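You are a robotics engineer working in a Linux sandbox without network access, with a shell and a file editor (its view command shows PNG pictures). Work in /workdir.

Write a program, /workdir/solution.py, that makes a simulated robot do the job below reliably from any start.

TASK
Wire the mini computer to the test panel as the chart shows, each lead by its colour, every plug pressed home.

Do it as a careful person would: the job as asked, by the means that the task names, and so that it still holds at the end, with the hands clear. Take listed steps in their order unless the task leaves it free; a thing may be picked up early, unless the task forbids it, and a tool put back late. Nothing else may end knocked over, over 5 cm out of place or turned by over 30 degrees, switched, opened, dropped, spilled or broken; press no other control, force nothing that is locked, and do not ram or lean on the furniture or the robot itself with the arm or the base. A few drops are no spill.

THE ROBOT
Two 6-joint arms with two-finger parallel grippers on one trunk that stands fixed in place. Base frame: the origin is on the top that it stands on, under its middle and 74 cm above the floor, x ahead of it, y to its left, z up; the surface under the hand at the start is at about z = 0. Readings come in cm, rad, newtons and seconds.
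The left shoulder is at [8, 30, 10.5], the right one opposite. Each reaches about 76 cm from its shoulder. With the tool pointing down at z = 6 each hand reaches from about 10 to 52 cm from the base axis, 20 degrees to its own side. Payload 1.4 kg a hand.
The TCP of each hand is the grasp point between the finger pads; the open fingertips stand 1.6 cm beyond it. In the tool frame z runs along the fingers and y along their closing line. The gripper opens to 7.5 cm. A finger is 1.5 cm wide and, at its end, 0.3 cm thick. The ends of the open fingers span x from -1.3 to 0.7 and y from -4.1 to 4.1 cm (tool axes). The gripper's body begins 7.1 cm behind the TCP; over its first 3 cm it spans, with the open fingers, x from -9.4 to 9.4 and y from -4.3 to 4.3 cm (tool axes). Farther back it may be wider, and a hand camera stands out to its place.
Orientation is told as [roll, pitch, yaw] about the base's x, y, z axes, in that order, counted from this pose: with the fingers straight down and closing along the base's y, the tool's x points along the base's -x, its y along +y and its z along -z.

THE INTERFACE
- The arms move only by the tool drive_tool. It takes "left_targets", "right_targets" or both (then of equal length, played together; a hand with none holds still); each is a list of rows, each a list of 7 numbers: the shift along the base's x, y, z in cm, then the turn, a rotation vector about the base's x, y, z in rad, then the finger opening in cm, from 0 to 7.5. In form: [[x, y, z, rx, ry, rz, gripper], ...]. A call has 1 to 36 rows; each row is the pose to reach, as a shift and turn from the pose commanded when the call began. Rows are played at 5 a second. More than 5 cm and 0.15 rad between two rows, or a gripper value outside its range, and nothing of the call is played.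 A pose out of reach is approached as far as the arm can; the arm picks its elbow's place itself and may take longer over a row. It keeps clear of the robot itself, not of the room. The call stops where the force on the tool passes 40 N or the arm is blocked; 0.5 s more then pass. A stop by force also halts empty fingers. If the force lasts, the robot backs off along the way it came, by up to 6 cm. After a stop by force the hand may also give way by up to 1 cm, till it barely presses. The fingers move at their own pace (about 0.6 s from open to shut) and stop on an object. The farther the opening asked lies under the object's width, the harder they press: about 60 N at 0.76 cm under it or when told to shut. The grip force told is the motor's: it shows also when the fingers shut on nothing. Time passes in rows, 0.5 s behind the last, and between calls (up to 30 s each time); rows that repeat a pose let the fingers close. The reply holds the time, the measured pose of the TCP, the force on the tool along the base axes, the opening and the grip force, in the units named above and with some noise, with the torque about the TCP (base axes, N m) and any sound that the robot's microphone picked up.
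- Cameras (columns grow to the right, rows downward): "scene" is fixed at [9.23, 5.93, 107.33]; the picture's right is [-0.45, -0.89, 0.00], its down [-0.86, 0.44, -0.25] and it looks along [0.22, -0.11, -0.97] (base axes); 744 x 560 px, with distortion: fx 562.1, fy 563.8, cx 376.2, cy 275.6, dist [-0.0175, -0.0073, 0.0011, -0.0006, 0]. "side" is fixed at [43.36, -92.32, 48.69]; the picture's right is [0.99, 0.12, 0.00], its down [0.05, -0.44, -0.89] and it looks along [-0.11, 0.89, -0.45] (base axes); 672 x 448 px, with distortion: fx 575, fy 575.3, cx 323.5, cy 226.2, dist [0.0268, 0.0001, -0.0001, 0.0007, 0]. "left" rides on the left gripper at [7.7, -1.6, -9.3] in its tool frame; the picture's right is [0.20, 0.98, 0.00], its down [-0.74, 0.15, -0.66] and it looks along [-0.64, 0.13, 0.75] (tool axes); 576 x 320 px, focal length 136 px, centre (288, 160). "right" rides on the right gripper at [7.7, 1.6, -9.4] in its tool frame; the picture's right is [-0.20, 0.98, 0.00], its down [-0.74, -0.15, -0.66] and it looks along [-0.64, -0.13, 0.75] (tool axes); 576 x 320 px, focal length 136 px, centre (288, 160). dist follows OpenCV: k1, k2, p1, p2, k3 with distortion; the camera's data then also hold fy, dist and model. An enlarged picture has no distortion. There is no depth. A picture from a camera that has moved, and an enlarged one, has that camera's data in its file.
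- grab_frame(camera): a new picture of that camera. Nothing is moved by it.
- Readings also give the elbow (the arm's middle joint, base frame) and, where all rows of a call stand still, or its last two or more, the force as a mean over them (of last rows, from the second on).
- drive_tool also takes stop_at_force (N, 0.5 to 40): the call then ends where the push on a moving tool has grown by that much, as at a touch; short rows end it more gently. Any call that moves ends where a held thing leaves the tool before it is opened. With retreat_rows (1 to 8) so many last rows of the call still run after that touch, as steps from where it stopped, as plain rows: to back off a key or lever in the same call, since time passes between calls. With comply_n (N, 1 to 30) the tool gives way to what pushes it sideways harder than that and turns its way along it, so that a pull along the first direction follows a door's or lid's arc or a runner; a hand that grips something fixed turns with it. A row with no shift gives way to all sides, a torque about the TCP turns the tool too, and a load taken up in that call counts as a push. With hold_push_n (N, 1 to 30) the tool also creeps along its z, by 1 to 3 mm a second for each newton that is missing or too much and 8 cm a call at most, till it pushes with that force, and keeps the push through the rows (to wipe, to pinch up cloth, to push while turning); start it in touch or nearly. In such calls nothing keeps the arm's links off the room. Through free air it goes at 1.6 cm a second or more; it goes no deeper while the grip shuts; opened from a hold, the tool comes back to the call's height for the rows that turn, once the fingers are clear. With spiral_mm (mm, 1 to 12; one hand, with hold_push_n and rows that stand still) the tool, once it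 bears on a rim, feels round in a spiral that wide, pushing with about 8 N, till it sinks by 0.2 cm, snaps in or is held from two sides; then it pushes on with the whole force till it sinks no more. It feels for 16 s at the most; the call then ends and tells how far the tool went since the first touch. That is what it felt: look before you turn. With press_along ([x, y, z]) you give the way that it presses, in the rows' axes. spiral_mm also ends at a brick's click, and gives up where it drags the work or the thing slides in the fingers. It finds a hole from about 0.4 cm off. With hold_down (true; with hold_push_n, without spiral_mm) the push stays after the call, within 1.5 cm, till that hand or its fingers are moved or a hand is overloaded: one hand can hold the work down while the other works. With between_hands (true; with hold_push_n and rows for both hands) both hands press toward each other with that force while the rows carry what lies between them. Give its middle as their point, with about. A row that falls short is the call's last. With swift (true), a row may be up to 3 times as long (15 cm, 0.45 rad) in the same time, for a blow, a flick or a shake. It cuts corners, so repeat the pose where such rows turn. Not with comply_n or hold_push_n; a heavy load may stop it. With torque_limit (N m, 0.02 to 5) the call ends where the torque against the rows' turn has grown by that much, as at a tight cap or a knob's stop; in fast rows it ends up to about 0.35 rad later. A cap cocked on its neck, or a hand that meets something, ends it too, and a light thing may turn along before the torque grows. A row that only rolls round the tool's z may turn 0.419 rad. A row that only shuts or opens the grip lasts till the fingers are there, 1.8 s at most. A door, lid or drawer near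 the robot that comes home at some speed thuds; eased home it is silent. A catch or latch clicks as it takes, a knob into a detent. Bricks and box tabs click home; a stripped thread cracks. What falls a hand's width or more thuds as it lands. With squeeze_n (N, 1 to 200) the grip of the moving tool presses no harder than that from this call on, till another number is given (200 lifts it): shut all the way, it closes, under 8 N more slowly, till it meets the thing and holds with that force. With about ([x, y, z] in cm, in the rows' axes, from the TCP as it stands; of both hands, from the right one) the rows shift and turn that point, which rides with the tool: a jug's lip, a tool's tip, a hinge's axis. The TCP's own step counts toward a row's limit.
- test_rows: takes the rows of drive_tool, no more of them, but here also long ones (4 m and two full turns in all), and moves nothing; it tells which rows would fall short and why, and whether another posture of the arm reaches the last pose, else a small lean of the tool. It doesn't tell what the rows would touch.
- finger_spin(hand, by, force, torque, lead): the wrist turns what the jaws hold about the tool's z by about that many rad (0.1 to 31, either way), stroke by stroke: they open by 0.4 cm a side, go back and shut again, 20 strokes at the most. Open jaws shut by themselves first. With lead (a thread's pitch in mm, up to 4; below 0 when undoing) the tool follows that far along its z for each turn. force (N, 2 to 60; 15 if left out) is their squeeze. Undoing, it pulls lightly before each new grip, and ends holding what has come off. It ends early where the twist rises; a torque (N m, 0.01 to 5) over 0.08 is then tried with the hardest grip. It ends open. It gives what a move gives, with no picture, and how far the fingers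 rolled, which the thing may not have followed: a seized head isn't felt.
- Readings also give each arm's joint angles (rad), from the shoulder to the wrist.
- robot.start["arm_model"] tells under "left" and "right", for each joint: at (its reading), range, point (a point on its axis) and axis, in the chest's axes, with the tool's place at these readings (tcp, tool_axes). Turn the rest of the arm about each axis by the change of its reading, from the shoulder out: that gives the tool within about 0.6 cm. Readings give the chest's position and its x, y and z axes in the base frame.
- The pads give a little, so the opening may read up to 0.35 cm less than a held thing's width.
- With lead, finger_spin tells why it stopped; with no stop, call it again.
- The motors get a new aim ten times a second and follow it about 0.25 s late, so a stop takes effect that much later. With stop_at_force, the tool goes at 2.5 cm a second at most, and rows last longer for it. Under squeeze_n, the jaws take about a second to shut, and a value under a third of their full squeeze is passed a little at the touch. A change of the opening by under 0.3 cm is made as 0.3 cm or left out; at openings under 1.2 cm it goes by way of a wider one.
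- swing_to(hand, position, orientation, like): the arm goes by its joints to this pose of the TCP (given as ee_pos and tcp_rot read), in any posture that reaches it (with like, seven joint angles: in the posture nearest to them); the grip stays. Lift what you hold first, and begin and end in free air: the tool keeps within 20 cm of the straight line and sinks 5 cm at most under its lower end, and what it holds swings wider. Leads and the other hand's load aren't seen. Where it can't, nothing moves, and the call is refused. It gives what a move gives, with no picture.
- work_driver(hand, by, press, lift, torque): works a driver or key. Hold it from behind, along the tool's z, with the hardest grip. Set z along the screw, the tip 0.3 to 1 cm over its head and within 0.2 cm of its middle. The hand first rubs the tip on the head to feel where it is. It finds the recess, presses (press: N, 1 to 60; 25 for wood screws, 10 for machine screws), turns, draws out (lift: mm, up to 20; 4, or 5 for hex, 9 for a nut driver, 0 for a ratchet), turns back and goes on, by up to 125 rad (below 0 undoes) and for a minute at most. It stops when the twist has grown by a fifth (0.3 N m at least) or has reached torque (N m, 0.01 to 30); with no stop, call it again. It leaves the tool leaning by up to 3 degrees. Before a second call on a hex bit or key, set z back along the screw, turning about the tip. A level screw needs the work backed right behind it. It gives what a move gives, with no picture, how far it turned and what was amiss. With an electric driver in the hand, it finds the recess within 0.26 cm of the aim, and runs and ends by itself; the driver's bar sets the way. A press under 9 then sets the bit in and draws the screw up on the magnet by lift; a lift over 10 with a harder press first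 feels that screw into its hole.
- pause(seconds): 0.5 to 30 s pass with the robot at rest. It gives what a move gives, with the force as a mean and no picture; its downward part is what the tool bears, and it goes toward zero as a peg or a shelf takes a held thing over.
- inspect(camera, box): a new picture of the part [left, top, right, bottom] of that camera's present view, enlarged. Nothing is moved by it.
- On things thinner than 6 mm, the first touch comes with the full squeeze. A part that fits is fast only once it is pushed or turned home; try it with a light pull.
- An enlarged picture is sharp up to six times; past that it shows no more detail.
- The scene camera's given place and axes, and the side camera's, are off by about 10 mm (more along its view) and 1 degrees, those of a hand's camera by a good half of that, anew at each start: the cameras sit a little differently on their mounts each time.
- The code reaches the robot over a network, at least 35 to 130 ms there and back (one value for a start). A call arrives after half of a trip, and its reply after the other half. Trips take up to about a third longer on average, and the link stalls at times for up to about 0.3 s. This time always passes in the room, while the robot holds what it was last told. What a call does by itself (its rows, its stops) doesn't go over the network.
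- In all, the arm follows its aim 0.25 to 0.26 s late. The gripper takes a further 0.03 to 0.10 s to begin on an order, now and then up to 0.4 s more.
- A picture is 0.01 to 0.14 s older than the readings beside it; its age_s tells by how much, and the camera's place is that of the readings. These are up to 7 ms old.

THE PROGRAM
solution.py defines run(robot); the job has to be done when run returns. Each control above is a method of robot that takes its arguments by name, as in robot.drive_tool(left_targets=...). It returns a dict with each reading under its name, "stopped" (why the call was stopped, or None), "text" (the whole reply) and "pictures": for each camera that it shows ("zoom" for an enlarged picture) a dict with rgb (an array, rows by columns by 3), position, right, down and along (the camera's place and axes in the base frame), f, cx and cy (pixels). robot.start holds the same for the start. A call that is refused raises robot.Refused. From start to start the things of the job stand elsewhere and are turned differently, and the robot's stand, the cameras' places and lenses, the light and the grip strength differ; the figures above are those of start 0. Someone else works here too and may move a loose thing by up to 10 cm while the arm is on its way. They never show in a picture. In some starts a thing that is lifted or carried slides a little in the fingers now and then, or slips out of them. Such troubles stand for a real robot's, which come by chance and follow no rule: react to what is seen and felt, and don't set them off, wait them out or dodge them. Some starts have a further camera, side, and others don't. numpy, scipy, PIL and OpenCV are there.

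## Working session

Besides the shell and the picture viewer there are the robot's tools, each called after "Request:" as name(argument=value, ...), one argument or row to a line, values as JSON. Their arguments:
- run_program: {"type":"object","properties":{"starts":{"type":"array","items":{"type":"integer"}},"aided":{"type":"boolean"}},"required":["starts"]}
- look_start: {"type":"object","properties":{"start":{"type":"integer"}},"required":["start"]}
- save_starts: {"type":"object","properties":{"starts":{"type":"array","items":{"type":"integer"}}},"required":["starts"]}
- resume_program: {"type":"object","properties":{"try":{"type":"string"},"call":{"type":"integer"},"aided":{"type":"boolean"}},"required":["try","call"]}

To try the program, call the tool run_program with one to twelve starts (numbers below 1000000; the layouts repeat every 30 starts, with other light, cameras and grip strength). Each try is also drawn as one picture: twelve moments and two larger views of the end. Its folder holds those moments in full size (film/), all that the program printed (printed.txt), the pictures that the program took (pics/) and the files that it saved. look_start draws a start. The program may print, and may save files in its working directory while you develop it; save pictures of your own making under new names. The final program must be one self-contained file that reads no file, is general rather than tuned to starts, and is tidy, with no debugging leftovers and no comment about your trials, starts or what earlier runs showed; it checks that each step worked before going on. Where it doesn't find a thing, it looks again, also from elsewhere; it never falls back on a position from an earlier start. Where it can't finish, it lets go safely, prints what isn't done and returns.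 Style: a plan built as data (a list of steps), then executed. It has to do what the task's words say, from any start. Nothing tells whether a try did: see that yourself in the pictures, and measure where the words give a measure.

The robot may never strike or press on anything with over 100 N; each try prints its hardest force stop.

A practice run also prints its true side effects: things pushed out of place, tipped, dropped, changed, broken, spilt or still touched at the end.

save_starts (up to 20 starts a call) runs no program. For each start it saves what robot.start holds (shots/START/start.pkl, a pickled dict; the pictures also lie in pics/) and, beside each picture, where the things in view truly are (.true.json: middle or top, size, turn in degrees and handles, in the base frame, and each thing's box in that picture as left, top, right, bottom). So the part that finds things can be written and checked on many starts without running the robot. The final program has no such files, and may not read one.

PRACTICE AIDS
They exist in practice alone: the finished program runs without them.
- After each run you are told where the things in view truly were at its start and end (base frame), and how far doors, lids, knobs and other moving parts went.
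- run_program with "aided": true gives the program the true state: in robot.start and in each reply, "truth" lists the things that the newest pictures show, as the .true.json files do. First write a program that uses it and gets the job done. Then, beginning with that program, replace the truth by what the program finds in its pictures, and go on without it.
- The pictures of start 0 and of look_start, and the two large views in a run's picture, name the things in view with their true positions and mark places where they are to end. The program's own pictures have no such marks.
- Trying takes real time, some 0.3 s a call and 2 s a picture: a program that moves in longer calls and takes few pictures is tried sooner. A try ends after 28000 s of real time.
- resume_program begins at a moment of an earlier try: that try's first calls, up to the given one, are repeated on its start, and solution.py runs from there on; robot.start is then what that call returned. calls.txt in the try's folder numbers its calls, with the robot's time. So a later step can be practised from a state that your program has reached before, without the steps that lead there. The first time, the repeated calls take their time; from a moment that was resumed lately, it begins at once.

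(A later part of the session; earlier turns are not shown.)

```bash
cd /workdir; cat src/f_hand.py
```

```text
# ---------------------------------------------------------------- one hand's skills

LEAN = .46              # the fingers lean forward by this much, so that they clear the case when the plug is home
PINCH_BACK = 1.75       # a plug is pinched this far behind the front of its body
GRIP_SLACK = 1.3        # the fingers open this much wider than what they are to take
SOCKET_HEIGHT = 4.55
WALL, PARTS = 33, -18   # how far it is from the computer's middle to the wall, and from the panel's to the spare parts
# Where the hand looks for plugs: x, the shift outwards, z and pitch.
LOOKOUTS = [(33, 0, 13, 0), (20, 0, 12, .15), (27, -10, 13, .1), (28, 7, 13, .1), (36, -7, 13, 0), (36, 6, 13, 0),
            (20, -15, 12, .15), (30, -20, 13, 0)]
# Where the tip is aimed, to the left and above the socket's middle, at one try after another.
AIMS = [(0, 0), (0, 0), (0, .2), (0, -.2), (.2, 0), (-.2, 0)]


def raised(pose, height):
    return frame([0, 0, height]) @ pose


def above(tool, height):
    """The pose drawn back upwards, in the plane between the fingers."""
    across = tool[:3, 1]
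    return frame(height * unit(np.array([0, 0, 1]) - across * across[2])) @ tool


def underside(plug):
    """The spot under a plug where it is pinched, in the plug's frame."""
    return frame([-PINCH_BACK, 0, -plug.height / 2])


def pinch(width, lean=LEAN, skew=0., roll=0.):
    """The tool's pose over a spot on the mat, where it holds something of this width that lies along x."""
    tool = frame([-.26, 0, .6 * abs(np.sin(lean))], tool_axes(0, -lean, 0)) @ frame([0, 0, -FINGER[0][0]])
    return level([0, 0, abs(np.sin(roll)) * width / 2], skew) @ frame(axes=turn([roll, 0, 0])) @ tool


def opening_for(width, grasp):
    return width + GRIP_SLACK + abs(grasp[0, 1])


def gripper_points(opening):
    """Points on the outside of the fingers, their rail and the camera, in tool axes."""
    sections = np.array([[[x, side * (opening / 2 + outer), z] for x in (front, back) for side in (-1, 1)]
                         for z, front, back, _, outer in FINGER])
    fingers = np.linspace(sections[:-1], sections[1:], 4).reshape(-1, 3)
    body = [[x, y, z] for x, z, half in ((1, -7, 4.4), (-9.4, -6.5, 4.4), (9.4, -8, 3.5)) for y in (-half, 0, half)]
    return np.r_[fingers, body]


class Hand(Arm):
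    """An arm, the device on its side and what it knows of the plugs there."""

    def __init__(self, robot, name, face, sockets):
        super().__init__(robot, name)
        self.face, self.sockets = face, sockets
        self.device = None          # the face's pose, set level
        self.face_pose = None       # the face's pose as the readings last had it
        self.seated = set()         # the colours that are plugged in
        self.lying = {}             # by colour: a loose plug's pose and the overhead picture that showed it
        self.maps = []              # the overhead pictures of the last survey
        self.fresh = False          # that survey covered the mat, and nothing was touched since
        self.misses = []            # colour and place of each grasp that failed
        self.aims = {colour: itertools.cycle(AIMS) for colour in sockets}
        self.load = None            # the plug whose lead is in the fingers, and the tool's pose over it as it lay
        self.held = None            # the pose, in tool axes, of a plug that is held for plugging in

    # -- moving about

    def clears(self, tool, opening, seated=None):
        """Whether the gripper at this pose stays off the device, the plugs in it and what stands beyond its outer end."""
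        points = gripper_points(opening)
        x, y, z = apply(inverse(self.device) @ tool, points).T
        hits = (x > -.3) & (np.abs(y) < self.face.half_width + .7) & (z < FACE_TOP + .6)
        if self.side > 0:
            hits |= y > WALL
        else:
            hits |= (y < PARTS) & (points[:, 2] < -5) & (z + SOCKET_HEIGHT < np.clip(x + 24, 0, 7))
        for colour in self.seated if seated is None else seated:
            hits |= (x > -5.5) & (np.abs(y - self.face.places[self.sockets[colour]]) < 1.4) & (z < 1.2)
        return not hits.any()

    def suits(self, tool, opening, margin):
        return self.clears(tool, opening) and self.chain.reaches(tool, margin) and self.chain.reaches(above(tool, 5), 0)

    def rise(self):
        if self.aim[2, 3] < 9:
            self.go(above(self.aim, 10.5 - self.aim[2, 3]))

    def withdraw(self, height=6):
        """Takes what is held up off the mat and back from the device."""
        lifted = above(self.aim, height) if self.aim[2, 3] < 3.5 else self.aim
        self.go(lifted, frame([min(0, 32 - lifted[0, 3]), 0, 0]) @ lifted, step=2.5)

    def park(self):
        self.rise()
        self.go(frame([26, self.side * 32, 13], tool_axes(0, 0, 0)))

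    # -- looking

    def calibrate(self):
        """Measures the mat's colour and where the fingers are in the hand's camera."""
        for yaw in (1.3, 1., 1.5):
            self.go(frame([30, self.side * 30, 13], tool_axes(0, 0, 0)),
                    frame([24, self.side * 22, 11], tool_axes(0, .29, -self.side * yaw)))
            shots = []
            for opening, zoom in ((7.5, 2.7), (2., 6.)):
                self.grip(opening)
                view = self.look(apply(self.pose, [0, 0, -.3]), zoom, [])
                self.mat = view.mat = self.mat if shots else mat_colour(view)
                shots.append((view, self.gap))
            in_camera, share = fit_fingers(shots, self.as_read)
            LOG('fingers', share, self.mat)  #dev
            if share > .5:
                self.in_camera = in_camera
                return
        raise Setback('the fingers are not to be made out')

    def find_device(self):
        """Finds the row of sockets by its labels; gives the view that showed it."""
        self.rise()
        self.opening = 7.5
        for x, shift in ((33, 0), (30, -8), (30, 6), (26, 0)):
            y = self.face.side_of_bench + self.side * shift
            self.go(frame([x, y, 18], tool_axes(0, -.45, 0)))
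            guess = frame([x + 8, y, SOCKET_HEIGHT])
            view = self.look(guess[:3, 3], 2.)
            pose, count = self.face.fit(view, self.face.search(view, inverse(view.pose) @ guess)[1])
            if count > .7 * len(self.face.letters):
                self.face_pose = view.pose @ pose
                upright = turn([0, 0, heading(self.face_pose)]) @ self.face_pose[:3, :3].T
                place = self.pose[:3, 3] + upright @ (self.face_pose - self.pose)[:3, 3]
                self.device = level([*place[:2], SOCKET_HEIGHT], heading(self.face_pose))
                LOG('face', count, untwist(self.face_pose), untwist(self.device))  #dev
                return view
        raise Setback('the sockets are not to be seen')

    def check_plugs(self):
        """Looks whether the plugs that went home are still there."""
        view = self.find_device()
        for colour in sorted(self.seated):
            home = inverse(view.pose) @ self.face_pose @ self.face.socket(self.sockets[colour])
            pose, share = PLUGS[colour].fit(view, home, [.3, .03, .03, .01, .01, .01], (4, 3, 2))
            PLUGS[colour].note(view, pose, share)  #dev
            LOG('check', colour, share, (inverse(home) @ pose)[:3, 3])  #dev
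            if share < .1:
                self.seated.remove(colour)

    def missed(self, colour, place):
        return sum(other == colour and np.linalg.norm((spot - place)[:2]) < 2 for other, spot in self.misses)

    def survey(self, wanted, least):
        """Looks for the loose plugs from one lookout after another, at least so many, till the wanted ones are found."""
        self.rise()
        self.opening, self.maps = 7.5, []
        self.lying = {colour: found for colour, found in self.lying.items() if colour not in wanted}
        sure = {colour: .36 if colour in wanted else .55 for colour in self.sockets if colour not in self.seated}
        middle = (self.device[1, 3] + self.side * 36) / 2
        for x, shift, z, pitch in LOOKOUTS:
            self.go(frame([x, middle + self.side * shift, z], tool_axes(0, pitch, 0)))
            view = self.look(apply(self.pose, [4, 0, 1.6]), 1.6)
            top = view.overhead([6, middle - 28], [50, middle + 28], .5, .1)
            self.maps.append(top)
            marks = []  #dev
            for colour in sure:
                for score, pose in PLUGS[colour].search(view, top):
                    ahead, across, _ = apply(inverse(self.device) @ pose, MIDDLE)
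                    score *= .85 ** self.missed(colour, apply(pose, MIDDLE))
                    score *= 1 if len(PLUGS[colour].trace(top, pose)) > 2 else .8
                    if score > sure[colour] and (ahead < .8 or abs(across) > self.face.half_width):
                        sure[colour], self.lying[colour] = score, (pose, top)
                        marks += list(PLUGS[colour].outline(view, inverse(view.pose) @ pose, 2)[2])  #dev
            NOTE('survey', view, marks)  #dev
            if len(self.maps) >= least and all(sure[colour] > .55 for colour in wanted):
                break
        self.fresh = len(self.maps) > 1
        LOG('survey', len(self.maps), *['%s %.2f (%.1f %.1f) %d' % (c, sure[c], *apply(self.lying[c][0], MIDDLE)[:2], np.degrees(heading(self.lying[c][0]))) for c in sure if c in self.lying])  #dev

    def locate(self, plug, anew=False):
        """A loose plug's pose and the overhead picture that showed it."""
        if plug.colour not in self.lying or (anew and not self.fresh):
            self.survey([plug.colour], 2 if anew else 1)
        if plug.colour not in self.lying:
            raise Setback('the plug is not to be seen')
        return self.lying[plug.colour]

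    def sight_plug(self, plug, spot, zoom):
        pose, sure = plug.refind(self.look(spot[:3, 3], zoom), spot @ inverse(underside(plug)))
        LOG('lying', sure, apply(pose, MIDDLE), Rotation.from_matrix(pose[:3, :3]).as_euler('xyz', True))  #dev
        if sure < .34:
            raise Setback('the plug is not where it was')
        return pose @ underside(plug)

    def sight_cord(self, plug, spot, zoom):
        spot, sure = plug.refind_cord(self.look(spot[:3, 3], zoom), spot)
        LOG('cord', sure, spot[:3, 3], np.degrees(heading(spot)))  #dev
        if sure < .45:
            raise Setback('the cord is not where it was')
        return spot

    # -- taking hold and letting go

    def choose(self, spot, width, grasps, margin=.1):
        """The first of these grasps at a spot that the hand can take, or None."""
        for grasp in grasps:
            tool = spot @ grasp
            if self.suits(tool, opening_for(width, grasp), margin) and self.admits(above(tool, 9), raised(tool, -.3)):
                return grasp
        return None

    def seize(self, plug, spot, width, grasp, others):
        """Closes the fingers on a plug or its cord, by this grasp or a similar one of the others; gives the true spot."""
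        sight = self.sight_cord if width == CORD else self.sight_plug
        lay = self.lying.pop(plug.colour)[0]
        self.misses.append((plug.colour, spot[:3, 3]))
        self.fresh, self.opening = False, opening_for(width, grasp)
        self.go(above(spot @ grasp, 9), above(spot @ grasp, 4.5))
        spot = sight(plug, spot, 3.)
        grasp = self.choose(spot, width, [other for other in others if np.linalg.norm(difference(other, grasp)[3:]) < .65], .07)
        if grasp is None:
            raise Setback('the lead is out of reach there')
        LOG('grasp', tool_angles(grasp[:3, :3]))  #dev
        self.opening = opening_for(width, grasp)
        for _ in range(3):
            self.ease(above(spot @ grasp, 1.9))
            if np.linalg.norm(difference(above(spot @ grasp, 1.9), self.pose)[:3]) < .45:
                break
        spot = sight(plug, spot, 5.)
        for depth in (.25, .7):
            self.ease(raised(spot @ grasp, -depth), learn=0)
            self.grip(0.)
            LOG('grip', self.gap - width, (inverse(spot @ grasp) @ self.pose)[:3, 3])  #dev
            if -.42 < self.gap - width < .14 + width * abs(grasp[2, 1]) / 2:
                lay = lay if width == CORD else spot @ inverse(underside(plug))
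                self.load = plug, inverse(level([*lay[:2, 3], plug.height / 2], heading(lay))) @ self.pose
                self.misses.pop()
                return spot
            empty = self.gap < .1
            self.let_go(width)
            if not empty:
                break
        raise Setback('the fingers did not close on the lead alone')

    def let_go(self, width=0.):
        self.load = None
        self.grip(min(max(self.gap, width) + GRIP_SLACK, 7.5))

    def choose_bed(self):
        """Where the tool has to go for its plug to lie free and in easy reach."""
        plug, hold = self.load
        beds = [level([x, self.side * y, plug.height / 2], self.side * yaw)
                for x in np.arange(22, 32, 1.5) for y in np.arange(14, 39, 2.) for yaw in (.6, .85, 1.1, 1.35, 1.6)]
        points = np.array([apply(bed, np.arange(-5, 1.1, 1.)[:, None] * [1, 0, 0]) for bed in beds])
        room = np.min([top.read(plug.room(top), points) for top in self.maps], (0, 2))
        moves = np.array([difference(bed @ hold, self.pose) for bed in beds])
        costs = (.08 * np.linalg.norm(moves[:, :2], axis=1) + .3 * np.clip(self.side * moves[:, 1], 0, None)
                 + .15 * np.abs(moves[:, 5]) * np.linalg.norm(hold[:2, 3]) - np.minimum(room, 3.5))
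        slack = frame([0, -self.side * max(0, np.linalg.norm(hold[:2, 3]) - 7) / 2, 0])
        for i in np.argsort(costs):
            tool = slack @ beds[i] @ hold
            if (self.suits(beds[i] @ underside(plug) @ pinch(plug.width), plug.width + 3, .25) and self.suits(tool, 3., .07)
                    and self.admits(raised(tool, 6), tool)):
                LOG('bed', apply(beds[i], MIDDLE), np.degrees(heading(beds[i])), room[i])  #dev
                return tool
        LOG('bed none')  #dev
        return frame([28 - self.aim[0, 3], 0, hold[2, 3] + plug.height / 2 - self.aim[2, 3]]) @ self.aim

    def lay_down(self):
        """Lays the plug that hangs in the fingers on a free part of the mat."""
        height = min(5 + .4 * np.linalg.norm(self.load[1][:2, 3]), 10)
        self.withdraw(height)
        tool = self.choose_bed()
        self.go(raised(tool, height), raised(tool, .6), step=2.5)
        LOG('laid', self.gap)  #dev
        self.let_go()

    def recover(self):
        """After a setback: lays down what is held, or else lets go of it, and lifts the hand clear."""
        if self.load and self.gap > .1:
            with contextlib.suppress(Setback, self.robot.Refused):
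                self.lay_down()
        with contextlib.suppress(Setback, self.robot.Refused):
            if self.opening == 0:
                self.let_go()
            self.rise()

    # -- making a plug easy to take

    def shift(self, plug):
        """Lifts a plug by its body or else by its cord, however the hand gets at it, and lays it where it is easy to take."""
        pose, top = self.locate(plug, anew=True)
        spots = [pose @ underside(plug)] + plug.trace(top, pose)[1:]
        NOTE('trace', top, top.project(apply(inverse(top.pose), np.array([s[:3, 3] for s in spots]))))  #dev
        room = top.read(plug.room(top), np.array([spot[:3, 3] for spot in spots]))
        ways = sorted((1.5 * abs(lean) + 4 * abs(skew) + 6 * abs(roll), lean, skew + flip, roll) for flip in (0, np.pi)
                      for lean in (0, .23, -.23, .46, -.46) for skew in (0, .3, -.3) for roll in (0, .18, -.18, .32, -.32))
        options = []
        for i, spot in enumerate(spots):
            width = CORD if i else plug.width
            cost = (i > 0) + .25 * i + 4 * max(0, width / 2 + 1.1 - room[i]) + 5 * self.missed(plug.colour, spot[:3, 3])
            allowed = [way for way in ways if i == 0 or abs(way[3]) < .2]
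            grasps = [pinch(width, *way[1:]) for way in allowed]
            options += [(cost + way[0], i, width, grasp, grasps) for way, grasp in zip(allowed, grasps)]
        for _, i, width, grasp, others in sorted(options, key=lambda option: option[0]):
            if self.choose(spots[i], width, [grasp]) is not None:
                LOG('SHIFT', plug.colour, i, room[i])  #dev
                self.seize(plug, spots[i], width, grasp, others)
                return self.lay_down()
        del self.lying[plug.colour]
        raise Setback('the lead is out of reach')

    def pick(self, plug):
        """Takes a plug by the grasp that it is plugged in with, if it lies so that the hand can; tells whether it did."""
        spot = self.locate(plug)[0] @ underside(plug)
        grasps = [pinch(plug.width, LEAN, skew) for skew in (0, .15, -.15, .3, -.3, .45, -.45)]
        self.rise()
        grasp = None if self.missed(plug.colour, spot[:3, 3]) else self.choose(spot, plug.width, grasps)
        if grasp is None:
            return False
        spot = self.seize(plug, spot, plug.width, grasp, grasps)
        ahead = unit(self.pose[:3, :3].T @ spot[:3, 0] * [1, 0, 1])
        place = (inverse(self.pose) @ spot)[:3, 3] * [1, 0, 1]
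        self.held = frame(place, np.c_[ahead, [0, 1, 0], np.cross(ahead, [0, 1, 0])]) @ inverse(underside(plug))
        if self.gap < plug.width - .25:
            raise Setback('the plug lies on its side')
        return True

    # -- plugging in

    def measure_held(self, plug):
        """Measures how the plug sits between the fingers; it may have slid."""
        fingers = finger_parts(self.gap)
        near = fingers[3:] if inverse(self.in_camera)[1, 3] < 0 else fingers[:3]
        view = self.look(apply(self.pose @ self.held, MIDDLE), 6., fingers if plug.colour == 'black' else near)
        slides = [(0, 0, 0)] + [(x, z, pitch) for x in (0, -.5, .5) for z in (0, -.4, .3) for pitch in (0, -.25, .25)][1:]
        best, agreed = self.in_camera @ self.held, .25
        for x, z, pitch in slides:
            guess = self.in_camera @ self.held @ frame(MIDDLE) @ twist([x, 0, z, 0, pitch, 0]) @ frame(-MIDDLE)
            pose, share = plug.fit(view, guess, [.1, .01, .04, .01, .015, .01], (12, 8, 5, 3, 2, 2))
            if share - .1 * any((x, z, pitch)) > agreed:
                best, agreed = pose, share - .1 * any((x, z, pitch))
            if agreed > .5:
                break
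        plug.note(view, best, agreed)  #dev
        LOG('held', agreed, untwist(inverse(self.held) @ inverse(self.in_camera) @ best) * [1, 1, 1, 57, 57, 57])  #dev
        self.held = inverse(self.in_camera) @ best
        return agreed

    def held_well(self):
        """Whether the plug is held near enough to level and with the fingers behind its front."""
        tool = inverse(self.held)
        return abs(tool_angles(tool[:3, :3])[1] + LEAN) < .25 and apply(tool, [FINGER[1][1], 0, FINGER[1][0]])[0] < -.05

    def sight_socket(self, plug):
        view = self.look(apply(self.mouth(plug), [0, 0, .8]), 2.6)
        view.hide([apply(self.in_camera @ self.held, points) for points in plug.parts], 2)
        guess = inverse(view.pose) @ self.face_pose
        pose, count = self.face.refit(view, guess)
        if count < 5:
            pose, count = self.face.fit(view, self.face.search(view, guess)[1])
        if count < 5:
            raise Setback('the labels are not to be seen')
        self.face_pose = view.pose @ pose
        LOG('sight', count)  #dev

    def mouth(self, plug):
        return self.face_pose @ self.face.socket(self.sockets[plug.colour])

    def tip(self, plug):
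        """Where the held plug's tip is in the socket's frame."""
        tip = untwist(inverse(self.mouth(plug)) @ self.pose @ self.held @ frame([plug.tip_length, 0, 0]))
        LOG('tip', tip * [1, 1, 1, 57, 57, 57])  #dev
        return tip[:3]

    def at_socket(self, plug, depth, aim=(0, 0), dip=0.):
        """The tool's pose that puts the tip so deep into the socket, off its middle by aim and pointing down by dip."""
        return self.mouth(plug) @ twist([depth - plug.tip_length, *aim, 0, dip, 0]) @ inverse(self.held)

    def line_up(self, plug, aim):
        """Sets the tip into the socket's mouth; tells whether it stands there straight."""
        self.go(self.at_socket(plug, -2.5))
        self.sight_socket(plug)
        for _ in range(3):
            self.ease(self.at_socket(plug, -.8, aim))
            self.sight_socket(plug)
            for _ in range(3):
                if np.abs(self.tip(plug)[1:] - aim).max() < .12:
                    break
                self.ease(self.at_socket(plug, -.8, aim))
            self.ease(self.at_socket(plug, .1, aim), learn=0)
            if np.abs(self.tip(plug)[1:] - aim).max() < .17:
                return True
        return False

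    def press_home(self, plug):
        """Pushes till the plug snaps in; tells whether it is home."""
        mouth = self.mouth(plug)
        for newtons, rows, shake in ((6, 8, 1), (28, 12, 0), (34, 12, .5)):
            self.press(newtons * mouth[:3, 0], mouth[:3, 3], rows, shake)
            depth = self.tip(plug)[0]
            if 'snap' in self.heard and newtons > 6:
                return True
            if newtons > 6 and depth < .2:
                return False
        agreed = self.measure_held(plug)
        self.sight_socket(plug)
        depth, *aside = self.tip(plug)
        return agreed > .55 and depth > plug.tip_length - .15 and np.abs(aside).max() < .3

    def insert(self, plug):
        for aim in itertools.islice(self.aims[plug.colour], 2):
            self.withdraw()
            self.go(self.at_socket(plug, -10.5, (0, 1.8), dip=.36))
            self.measure_held(plug)
            if not self.held_well():
                raise Setback('the plug sits askew in the fingers')
            self.heard = ''
            if self.line_up(plug, aim) and self.press_home(plug):
                self.let_go()
                self.seated.add(plug.colour)
                LOG('DONE', plug.colour, self.heard)  #dev
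                return self.go(frame([-1, 0, 3]) @ self.aim, frame([-2, 0, 6]) @ self.aim)
        raise Setback('the plug does not go in')
```

```bash
cd /workdir; cat src/a_geometry.py src/e_arm.py src/g_job.py
```

```text
"""Wires the mini computer to the test panel, guided by the two hand cameras.

Lengths are in cm and angles in rad; a pose is a 4 x 4 matrix. The arms' readings are too rough for a
socket, so a plug, its socket and the fingers are always measured against each other in one camera.
"""
import collections
import contextlib
import itertools

import cv2
import numpy as np
from scipy.spatial.transform import Rotation


# ---------------------------------------------------------------- geometry

def turn(vector):
    return Rotation.from_rotvec(vector).as_matrix()


def frame(place=(0, 0, 0), axes=None):
    pose = np.eye(4)
    pose[:3, 3] = place
    if axes is not None:
        pose[:3, :3] = axes
    return pose


def inverse(pose):
    return frame(-pose[:3, :3].T @ pose[:3, 3], pose[:3, :3].T)


def apply(pose, points):
    return np.asarray(points) @ pose[:3, :3].T + pose[:3, 3]


def twist(six):
    return frame(six[:3], turn(six[3:6]))


def untwist(pose):
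    return np.r_[pose[:3, 3], Rotation.from_matrix(pose[:3, :3]).as_rotvec()]


def difference(goal, pose):
    """Shift and turn, in the outer axes, that take pose to goal."""
    return np.r_[goal[:3, 3] - pose[:3, 3], Rotation.from_matrix(goal[:3, :3] @ pose[:3, :3].T).as_rotvec()]


def unit(vectors):
    return vectors / np.maximum(np.linalg.norm(vectors, axis=-1, keepdims=True), 1e-9)


def squared_up(columns):
    u, _, v = np.linalg.svd(np.array(columns, float).T)
    return u @ v


def level(place, yaw):
    return frame(place, turn([0, 0, yaw]))


def heading(pose):
    return np.arctan2(pose[1, 0], pose[0, 0])


def tool_axes(roll, pitch, yaw):
    return Rotation.from_euler('xyz', [roll, pitch, yaw]).as_matrix() @ np.diag([-1., 1, -1])


def tool_angles(axes):
    return Rotation.from_matrix(axes @ np.diag([-1., 1, -1])).as_euler('xyz')


def camera_pose(picture):
    return frame(picture['position'], squared_up([picture['right'], picture['down'], picture['along']]))


def solve(residual, prior, rounds=6):
    """Robust least squares round zero; prior holds each unknown's expected size."""
    prior = np.asarray(prior, float)
    x = np.zeros(len(prior))
    for i in range(rounds):
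        r = residual(x)
        slope = np.stack([(residual(x + step) - r) / 1e-4 for step in np.eye(len(x)) * 1e-4], 1)
        weight = 1 / (1 + (r / (6 if i < 2 else 2)) ** 2)
        normal = slope.T @ (slope * weight[:, None]) + np.diag(prior ** -2)
        x = x - np.linalg.solve(normal, slope.T @ (weight * r) + x / prior ** 2)
    return x, residual(x), np.linalg.inv(normal)


def peak(before, top, after):
    """Where a parabola through three neighbours has its top, from the middle one."""
    return np.clip(.5 * (before - after) / (before - 2 * top + after - 1e-9), -1, 1)


# ---------------------------------------------------------------- the arms

JOINTS = [0, 1, 3, 4, 5, 6]
STIFFNESS = np.array([80, 80, 80, 10.5, 10.5, 10.5])       # N m / rad
FRICTION = np.array([9, 20, -20, 16, 14, 13]) * 1e-3      # how far a joint may stick; the signs set the dither's shape
WRIST_ROOM = 15.                                          # nearer to the shoulder's axis, the wrist meets the arm
SHAKE = np.linspace(3, 1.2, 10) * (-1) ** np.arange(10)


class Setback(Exception):
    """A step that didn't work out."""


class Chain:
    """An arm's kinematics."""

    def __init__(self, start, name):
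        model, chest = start['arm_model'][name], np.array(start['chest position'])
        self.home = np.array(model['at'])[JOINTS]
        self.low, self.high = np.array(model['range'])[JOINTS].T
        self.points = np.array(model['point'])[JOINTS] + chest
        self.axes = unit(np.array(model['axis'])[JOINTS])
        self.crosses = [np.cross(np.eye(3), axis) for axis in self.axes]
        self.tool = frame(model['tcp'] + chest, squared_up(model['tool_axes']))

    def forward(self, joints):
        """The tool's pose and its Jacobian."""
        link, points, axes = np.eye(4), [], []
        for point, axis, cross, angle in zip(self.points, self.axes, self.crosses, joints - self.home):
            points.append(apply(link, point))
            axes.append(link[:3, :3] @ axis)
            spin = np.eye(3) + np.sin(angle) * cross + (1 - np.cos(angle)) * cross @ cross
            link = link @ frame(point - spin @ point, spin)
        pose = link @ self.tool
        return pose, np.vstack([np.cross(axes, pose[:3, 3] - points).T, np.transpose(axes)])

    def backward(self, goal, joints, slack=0.):
        """The joint angles nearest to the goal, within their ranges widened by slack, and what is missed."""
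        weights = np.array([1, 1, 1, 20, 20, 20.])
        for _ in range(25):
            pose, jacobian = self.forward(joints)
            error = difference(goal, pose) * weights
            jacobian = jacobian * weights[:, None]
            step = np.linalg.solve(jacobian.T @ jacobian + .05 * np.eye(6), jacobian.T @ error)
            before = joints
            joints = np.clip(joints + step * .4 / max(.4, np.abs(step).max()), self.low - slack, self.high + slack)
            if np.abs(joints - before).max() < 1e-4:
                break
        return joints, np.linalg.norm(error)

    def posture(self, goal):
        """The joint angles for this pose with the elbow up, and what is missed."""
        wrist = apply(goal, [0, 0, -16.5]) - self.points[0]
        return self.backward(goal, np.array([np.arctan2(wrist[1], wrist[0]) * self.axes[0, 2], .44, 1.33, 1.2, 1.56, 0]))

    def reaches(self, goal, margin):
        if np.linalg.norm((apply(goal, [0, 0, -12]) - self.points[0])[:2]) < WRIST_ROOM + 15 * margin:
            return False
        joints, missed = self.posture(goal)
        return missed < .05 and np.minimum(joints - self.low, self.high - joints).min() > margin

    def rows(self, start, waypoints, step=4.8):
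        """Joint angles that lead from start through the waypoints, in steps that are short enough for a row."""
        path = [start]
        for end in np.clip(waypoints, self.low + .01, self.high - .01):
            for count in itertools.count(1):
                piece = np.linspace(path[-1], end, count + 1)
                poses = [self.forward(joints)[0] for joints in piece]
                moves = np.reshape([difference(b, a) for a, b in zip(poses, poses[1:])], (-1, 2, 3))
                if (np.linalg.norm(moves, axis=2) < [step, .04 + .0225 * step]).all():
                    break
            path += list(piece[1:])
        return path[1:]


class Arm:
    """One arm with its gripper and camera."""

    def __init__(self, robot, name):
        self.robot, self.name, self.side = robot, name, 1 if name == 'left' else -1
        self.chain = Chain(robot.start, name)
        self.take(robot.start)
        self.aim = self.pose            # the pose last commanded
        self.adrift = False             # a call ended early, so the aim is known only roughly
        self.trim = np.zeros(6)         # what the joints sag by
        self.opening, self.mat, self.heard, self.trouble = 7.5, None, '', None
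        picture = robot.start['pictures'][name]
        self.in_camera = self.as_read = inverse(camera_pose(picture)) @ self.pose
        self.focal, self.size = picture['f'], np.array(np.shape(picture['rgb'])[1::-1])

    def take(self, reply):
        self.reply = reply
        self.pose = frame(reply[self.name + '_ee_pos'], tool_axes(*reply[self.name + '_tcp_rot']))
        self.joints = self.chain.backward(self.pose, np.array(reply[self.name + '_joint angles'])[JOINTS], .2)[0]
        self.gap = reply[self.name + '_finger_gap']

    def aimed_joints(self):
        return self.chain.backward(self.aim, self.joints, 1.)[0]

    def targets(self, path):
        rows = [[*map(float, difference(self.chain.forward(joints)[0], self.aim)), float(self.opening)] for joints in path]
        return {self.name + '_targets': rows}

    def play(self, waypoints, step=4.8):
        """Goes through a list of joint angles, a row or more to each; tells whether it got to the end."""
        path = self.chain.rows(self.aimed_joints(), waypoints, step)
        for first in range(0, len(path), 36):
            piece = path[first:first + 36]
            self.take(self.robot.drive_tool(**self.targets(piece)))
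            self.aim = self.chain.forward(piece[-1])[0]
            self.heard += str(self.reply.get('heard') or '')
            self.trouble = self.reply['stopped'] or ('out of reach' in self.reply['text'] and 'the pose is out of reach')
            LOG('  play', self.name, len(piece), 't', self.reply['t'], 'at', self.pose[:3, 3], 'err', difference(self.pose, self.aim) * [1, 1, 1, 57, 57, 57], 'F', self.reply[self.name + '_force'], 'gap', self.gap, self.reply.get('heard') or '', 'wall', CLOCK())  #dev
            if self.trouble:
                LOG('STOP', self.trouble if self.reply['stopped'] else self.reply['text'][:200].replace('\n', ' | '))  #dev
                self.aim, self.adrift = self.pose, 'now the measured one' not in str(self.trouble)
                return False
        return True

    def go(self, *goals, step=3.5):
        """Goes through the poses, to within a centimetre or so."""
        if not self.play([self.chain.posture(goal)[0] for goal in goals + goals[-1:]], step):
            raise Setback(self.trouble)
        if self.adrift and self.aim[2, 3] > 6.5:
            self.take(self.robot.swing_to(hand=self.name, position=self.aim[:3, 3].tolist(),
                                          orientation=tool_angles(self.aim[:3, :3]).tolist(),
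                                          like=np.insert(self.aimed_joints(), 2, 0).tolist()))
            LOG('RESYNC', self.reply['t'], difference(self.pose, self.aim), self.reply['stopped'])  #dev
            self.adrift = bool(self.reply['stopped'])

    def ease(self, goal, learn=.7):
        """Goes to a pose close by, shakes the joints out of their friction there and learns how far the arm sags."""
        end = self.chain.posture(goal)[0] + self.trim
        if self.play(self.chain.rows(self.aimed_joints(), [end], 1.)[:-1] + [end + FRICTION * size for size in SHAKE] + [end]):
            self.trim = np.clip(self.trim + learn * (end - self.trim - self.joints), -.02, .02)
        elif self.trouble != self.reply['stopped'] or self.gap < .1:
            raise Setback(self.trouble)

    def press(self, force, point, rows, shake=0.):
        """Builds up a force on a line through this point without moving the tool, then lets it off."""
        start, jacobian = self.joints + self.trim, self.chain.forward(self.joints)[1]
        bend = jacobian.T @ np.r_[force, np.cross(point - self.pose[:3, 3], force)] / 100 / STIFFNESS
        ramp = [start + bend * min(1, (k + 1) / (rows - 3)) + FRICTION * shake * (-1) ** k for k in range(rows)]
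        self.play([start, *ramp, start])
        self.play([self.joints + self.trim])

    def grip(self, opening):
        self.opening = opening
        self.play([self.aimed_joints()] * 4)

    def admits(self, *goals):
        """Whether the arm goes through these poses, and can shake at the last, without meeting the robot itself."""
        path = [self.chain.posture(goal)[0] for goal in goals]
        path = self.chain.rows(self.aimed_joints(), path)[::-4][:30][::-1] + [path[-1] + FRICTION * size for size in (3.5, -3.5)]
        path = np.clip(path, self.chain.low + .01, self.chain.high - .01)
        text = self.robot.test_rows(**self.targets(path))['text']
        if 'fall short' in text: LOG('  test', text[:140].replace('\n', ' | '))  #dev
        return 'fall short' not in text

    def look(self, target, zoom, hidden=None):
        """A picture round this point of the base frame; what the gripper, or the given parts, cover is marked."""
        point, half = apply(self.in_camera @ inverse(self.pose), target), self.size / 2 / zoom
        middle = np.clip(self.focal * point[:2] / max(point[2], .1) + self.size / 2, half, self.size - half)
        reply = self.robot.inspect(camera=self.name, box=[int(round(edge)) for edge in (*(middle - half), *(middle + half))])
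        picture = reply['pictures']['zoom']
        self.pose = camera_pose(picture) @ self.as_read
        view = View(picture['rgb'], picture['f'], [picture['cx'] - .5, picture['cy'] - .5],
                    self.pose @ inverse(self.in_camera), self.mat)
        view.hide([apply(self.in_camera, points) for points in (finger_parts(self.gap) + [PALM] if hidden is None else hidden)], 3)
        KEEP(self, view)  #dev
        return view


# ---------------------------------------------------------------- the job

# The wiring chart: for each lead, its socket on the computer and on the panel.
CHART = {'black': ('POWER', 'SUPPLY'), 'green': ('VIDEO', 'SCREEN'), 'red': ('USB A', 'DISK'),
         'white': ('USB B', 'KEYS'), 'yellow': ('LAN', 'TEST NET')}
# The way that a cord takes from its socket: backwards, and towards the middle of the bench.
CORD_RUN = np.array([[-5, 0], [-8, 0], [-11, .7], [-13.5, 2], [-15.5, 4], [-17, 7], [-17.5, 10], [-17.5, 13]])

# A step of the plan. Its action may give further steps, which are taken next; without a vital one the job ends.
Step = collections.namedtuple('Step', 'hand words action arguments tries vital', defaults=[(), 2, False])


def wiring_order(hand, colours):
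    """The colours in the order in which the plugs and cords are least in each other's way."""
    costs = {}
    for first, later in itertools.permutations(colours, 2):
        socket = hand.face.socket(hand.sockets[first])
        cost = .1 * (hand.side * (socket - hand.face.socket(hand.sockets[later]))[1, 3] > 0)
        if later in hand.lying:
            pose = hand.lying[later][0]
            place = apply(inverse(hand.device @ socket) @ pose, MIDDLE)[:2]
            cost += np.clip(2 - np.linalg.norm(CORD_RUN * [1, -hand.side] - place, axis=1).min() / 2.5, 0, 1)
            cost += 3 * (not hand.clears(pose @ underside(PLUGS[later]) @ pinch(PLUGS[later].width), 3., [first]))
        if first in hand.lying:
            pose, top = hand.lying[first]
            beside = np.array([[x, y, 0] for x in (-2.8, -1.5) for y in np.arange(-1.6, 1.7, .2)])
            cost += 1.5 * (top.read(PLUGS[later].likeness(top), apply(pose, beside)).max() > .7)
        else:
            cost += 2
        costs[first, later] = cost
    return min(itertools.permutations(colours), key=lambda order: sum(costs[pair] for pair in itertools.combinations(order, 2)))


def make_room(hand, plug):
    """Moves a plug away that lies too close to the device to be taken once others are plugged in above it."""
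    for _ in range(3):
        if hand.clears(frame([.7, 0, 0]) @ hand.locate(plug)[0] @ underside(plug) @ pinch(plug.width), 3.):
            return
        hand.shift(plug)


def connect(hand, plug):
    """Takes a plug, after laying it within reach if need be, and presses it home."""
    for _ in range(7):
        if plug.colour in hand.seated:
            return
        if hand.pick(plug):
            return hand.insert(plug)
        if hand.fresh:
            hand.shift(plug)
        else:
            hand.locate(plug, anew=True)
    raise Setback('the plug does not come within reach')


def plan_room(hand):
    hand.survey(list(hand.sockets), 2)
    return [Step(hand, f'make room at the {colour} plug', make_room, [PLUGS[colour]])
            for colour in sorted(hand.lying, key=lambda colour: hand.lying[colour][0][0, 3])]


def plan_wiring(hand):
    loose = [colour for colour in hand.sockets if colour not in hand.seated]
    if any(colour not in hand.lying for colour in loose):
        hand.survey(loose, 2)
    return [Step(hand, f'plug the {colour} lead into {hand.sockets[colour]}', connect, [PLUGS[colour]], tries=4)
            for colour in wiring_order(hand, loose)]


def plan_job(hands):
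    plan = []
    for hand in hands:
        plan += [Step(hand, 'measure the fingers', Hand.calibrate, vital=True),
                 Step(hand, 'find the sockets', Hand.find_device, vital=True),
                 Step(hand, 'stand clear', Hand.park, vital=True)]
    for hand in hands:
        plan += [Step(hand, 'find the plugs', plan_room),
                 Step(hand, 'plug in the leads', plan_wiring),
                 Step(hand, 'plug in the leads that are left', plan_wiring),
                 Step(hand, 'stand clear', Hand.park, vital=True)]
    for hand in reversed(hands):
        plan += [Step(hand, 'check the plugs', Hand.check_plugs),
                 Step(hand, 'plug in the leads that are still loose', plan_wiring),
                 Step(hand, 'stand clear', Hand.park, vital=True)]
    return plan


def execute(robot, plan):
    plan = list(plan)
    while plan:
        step = plan.pop(0)
        for _ in range(step.tries):
            try:
                LOG('STEP', step.hand.name, step.words, step.hand.reply['t'], 'wall', CLOCK())  #dev
                further = step.action(step.hand, *step.arguments)
                plan[:0] = further if isinstance(further, list) else []
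                break
            except (Setback, robot.Refused) as setback:
                print(f'The {step.hand.name} hand was to {step.words}, but: {setback}')
                LOG('SETBACK', setback)  #dev
                step.hand.recover()
        else:
            if step.vital:
                return


def run(robot):
    begin()  #dev
    hands = [Hand(robot, name, face, {colour: sockets[end] for colour, sockets in CHART.items()})
             for end, (name, face) in enumerate([('left', COMPUTER), ('right', PANEL)])]
    execute(robot, plan_job(hands))
    undone = [f'the {colour} lead is not in {socket}' for hand in hands
              for colour, socket in hand.sockets.items() if colour not in hand.seated]
    print('Not done: ' + '; '.join(undone) if undone else 'All ten plugs are home.')
```

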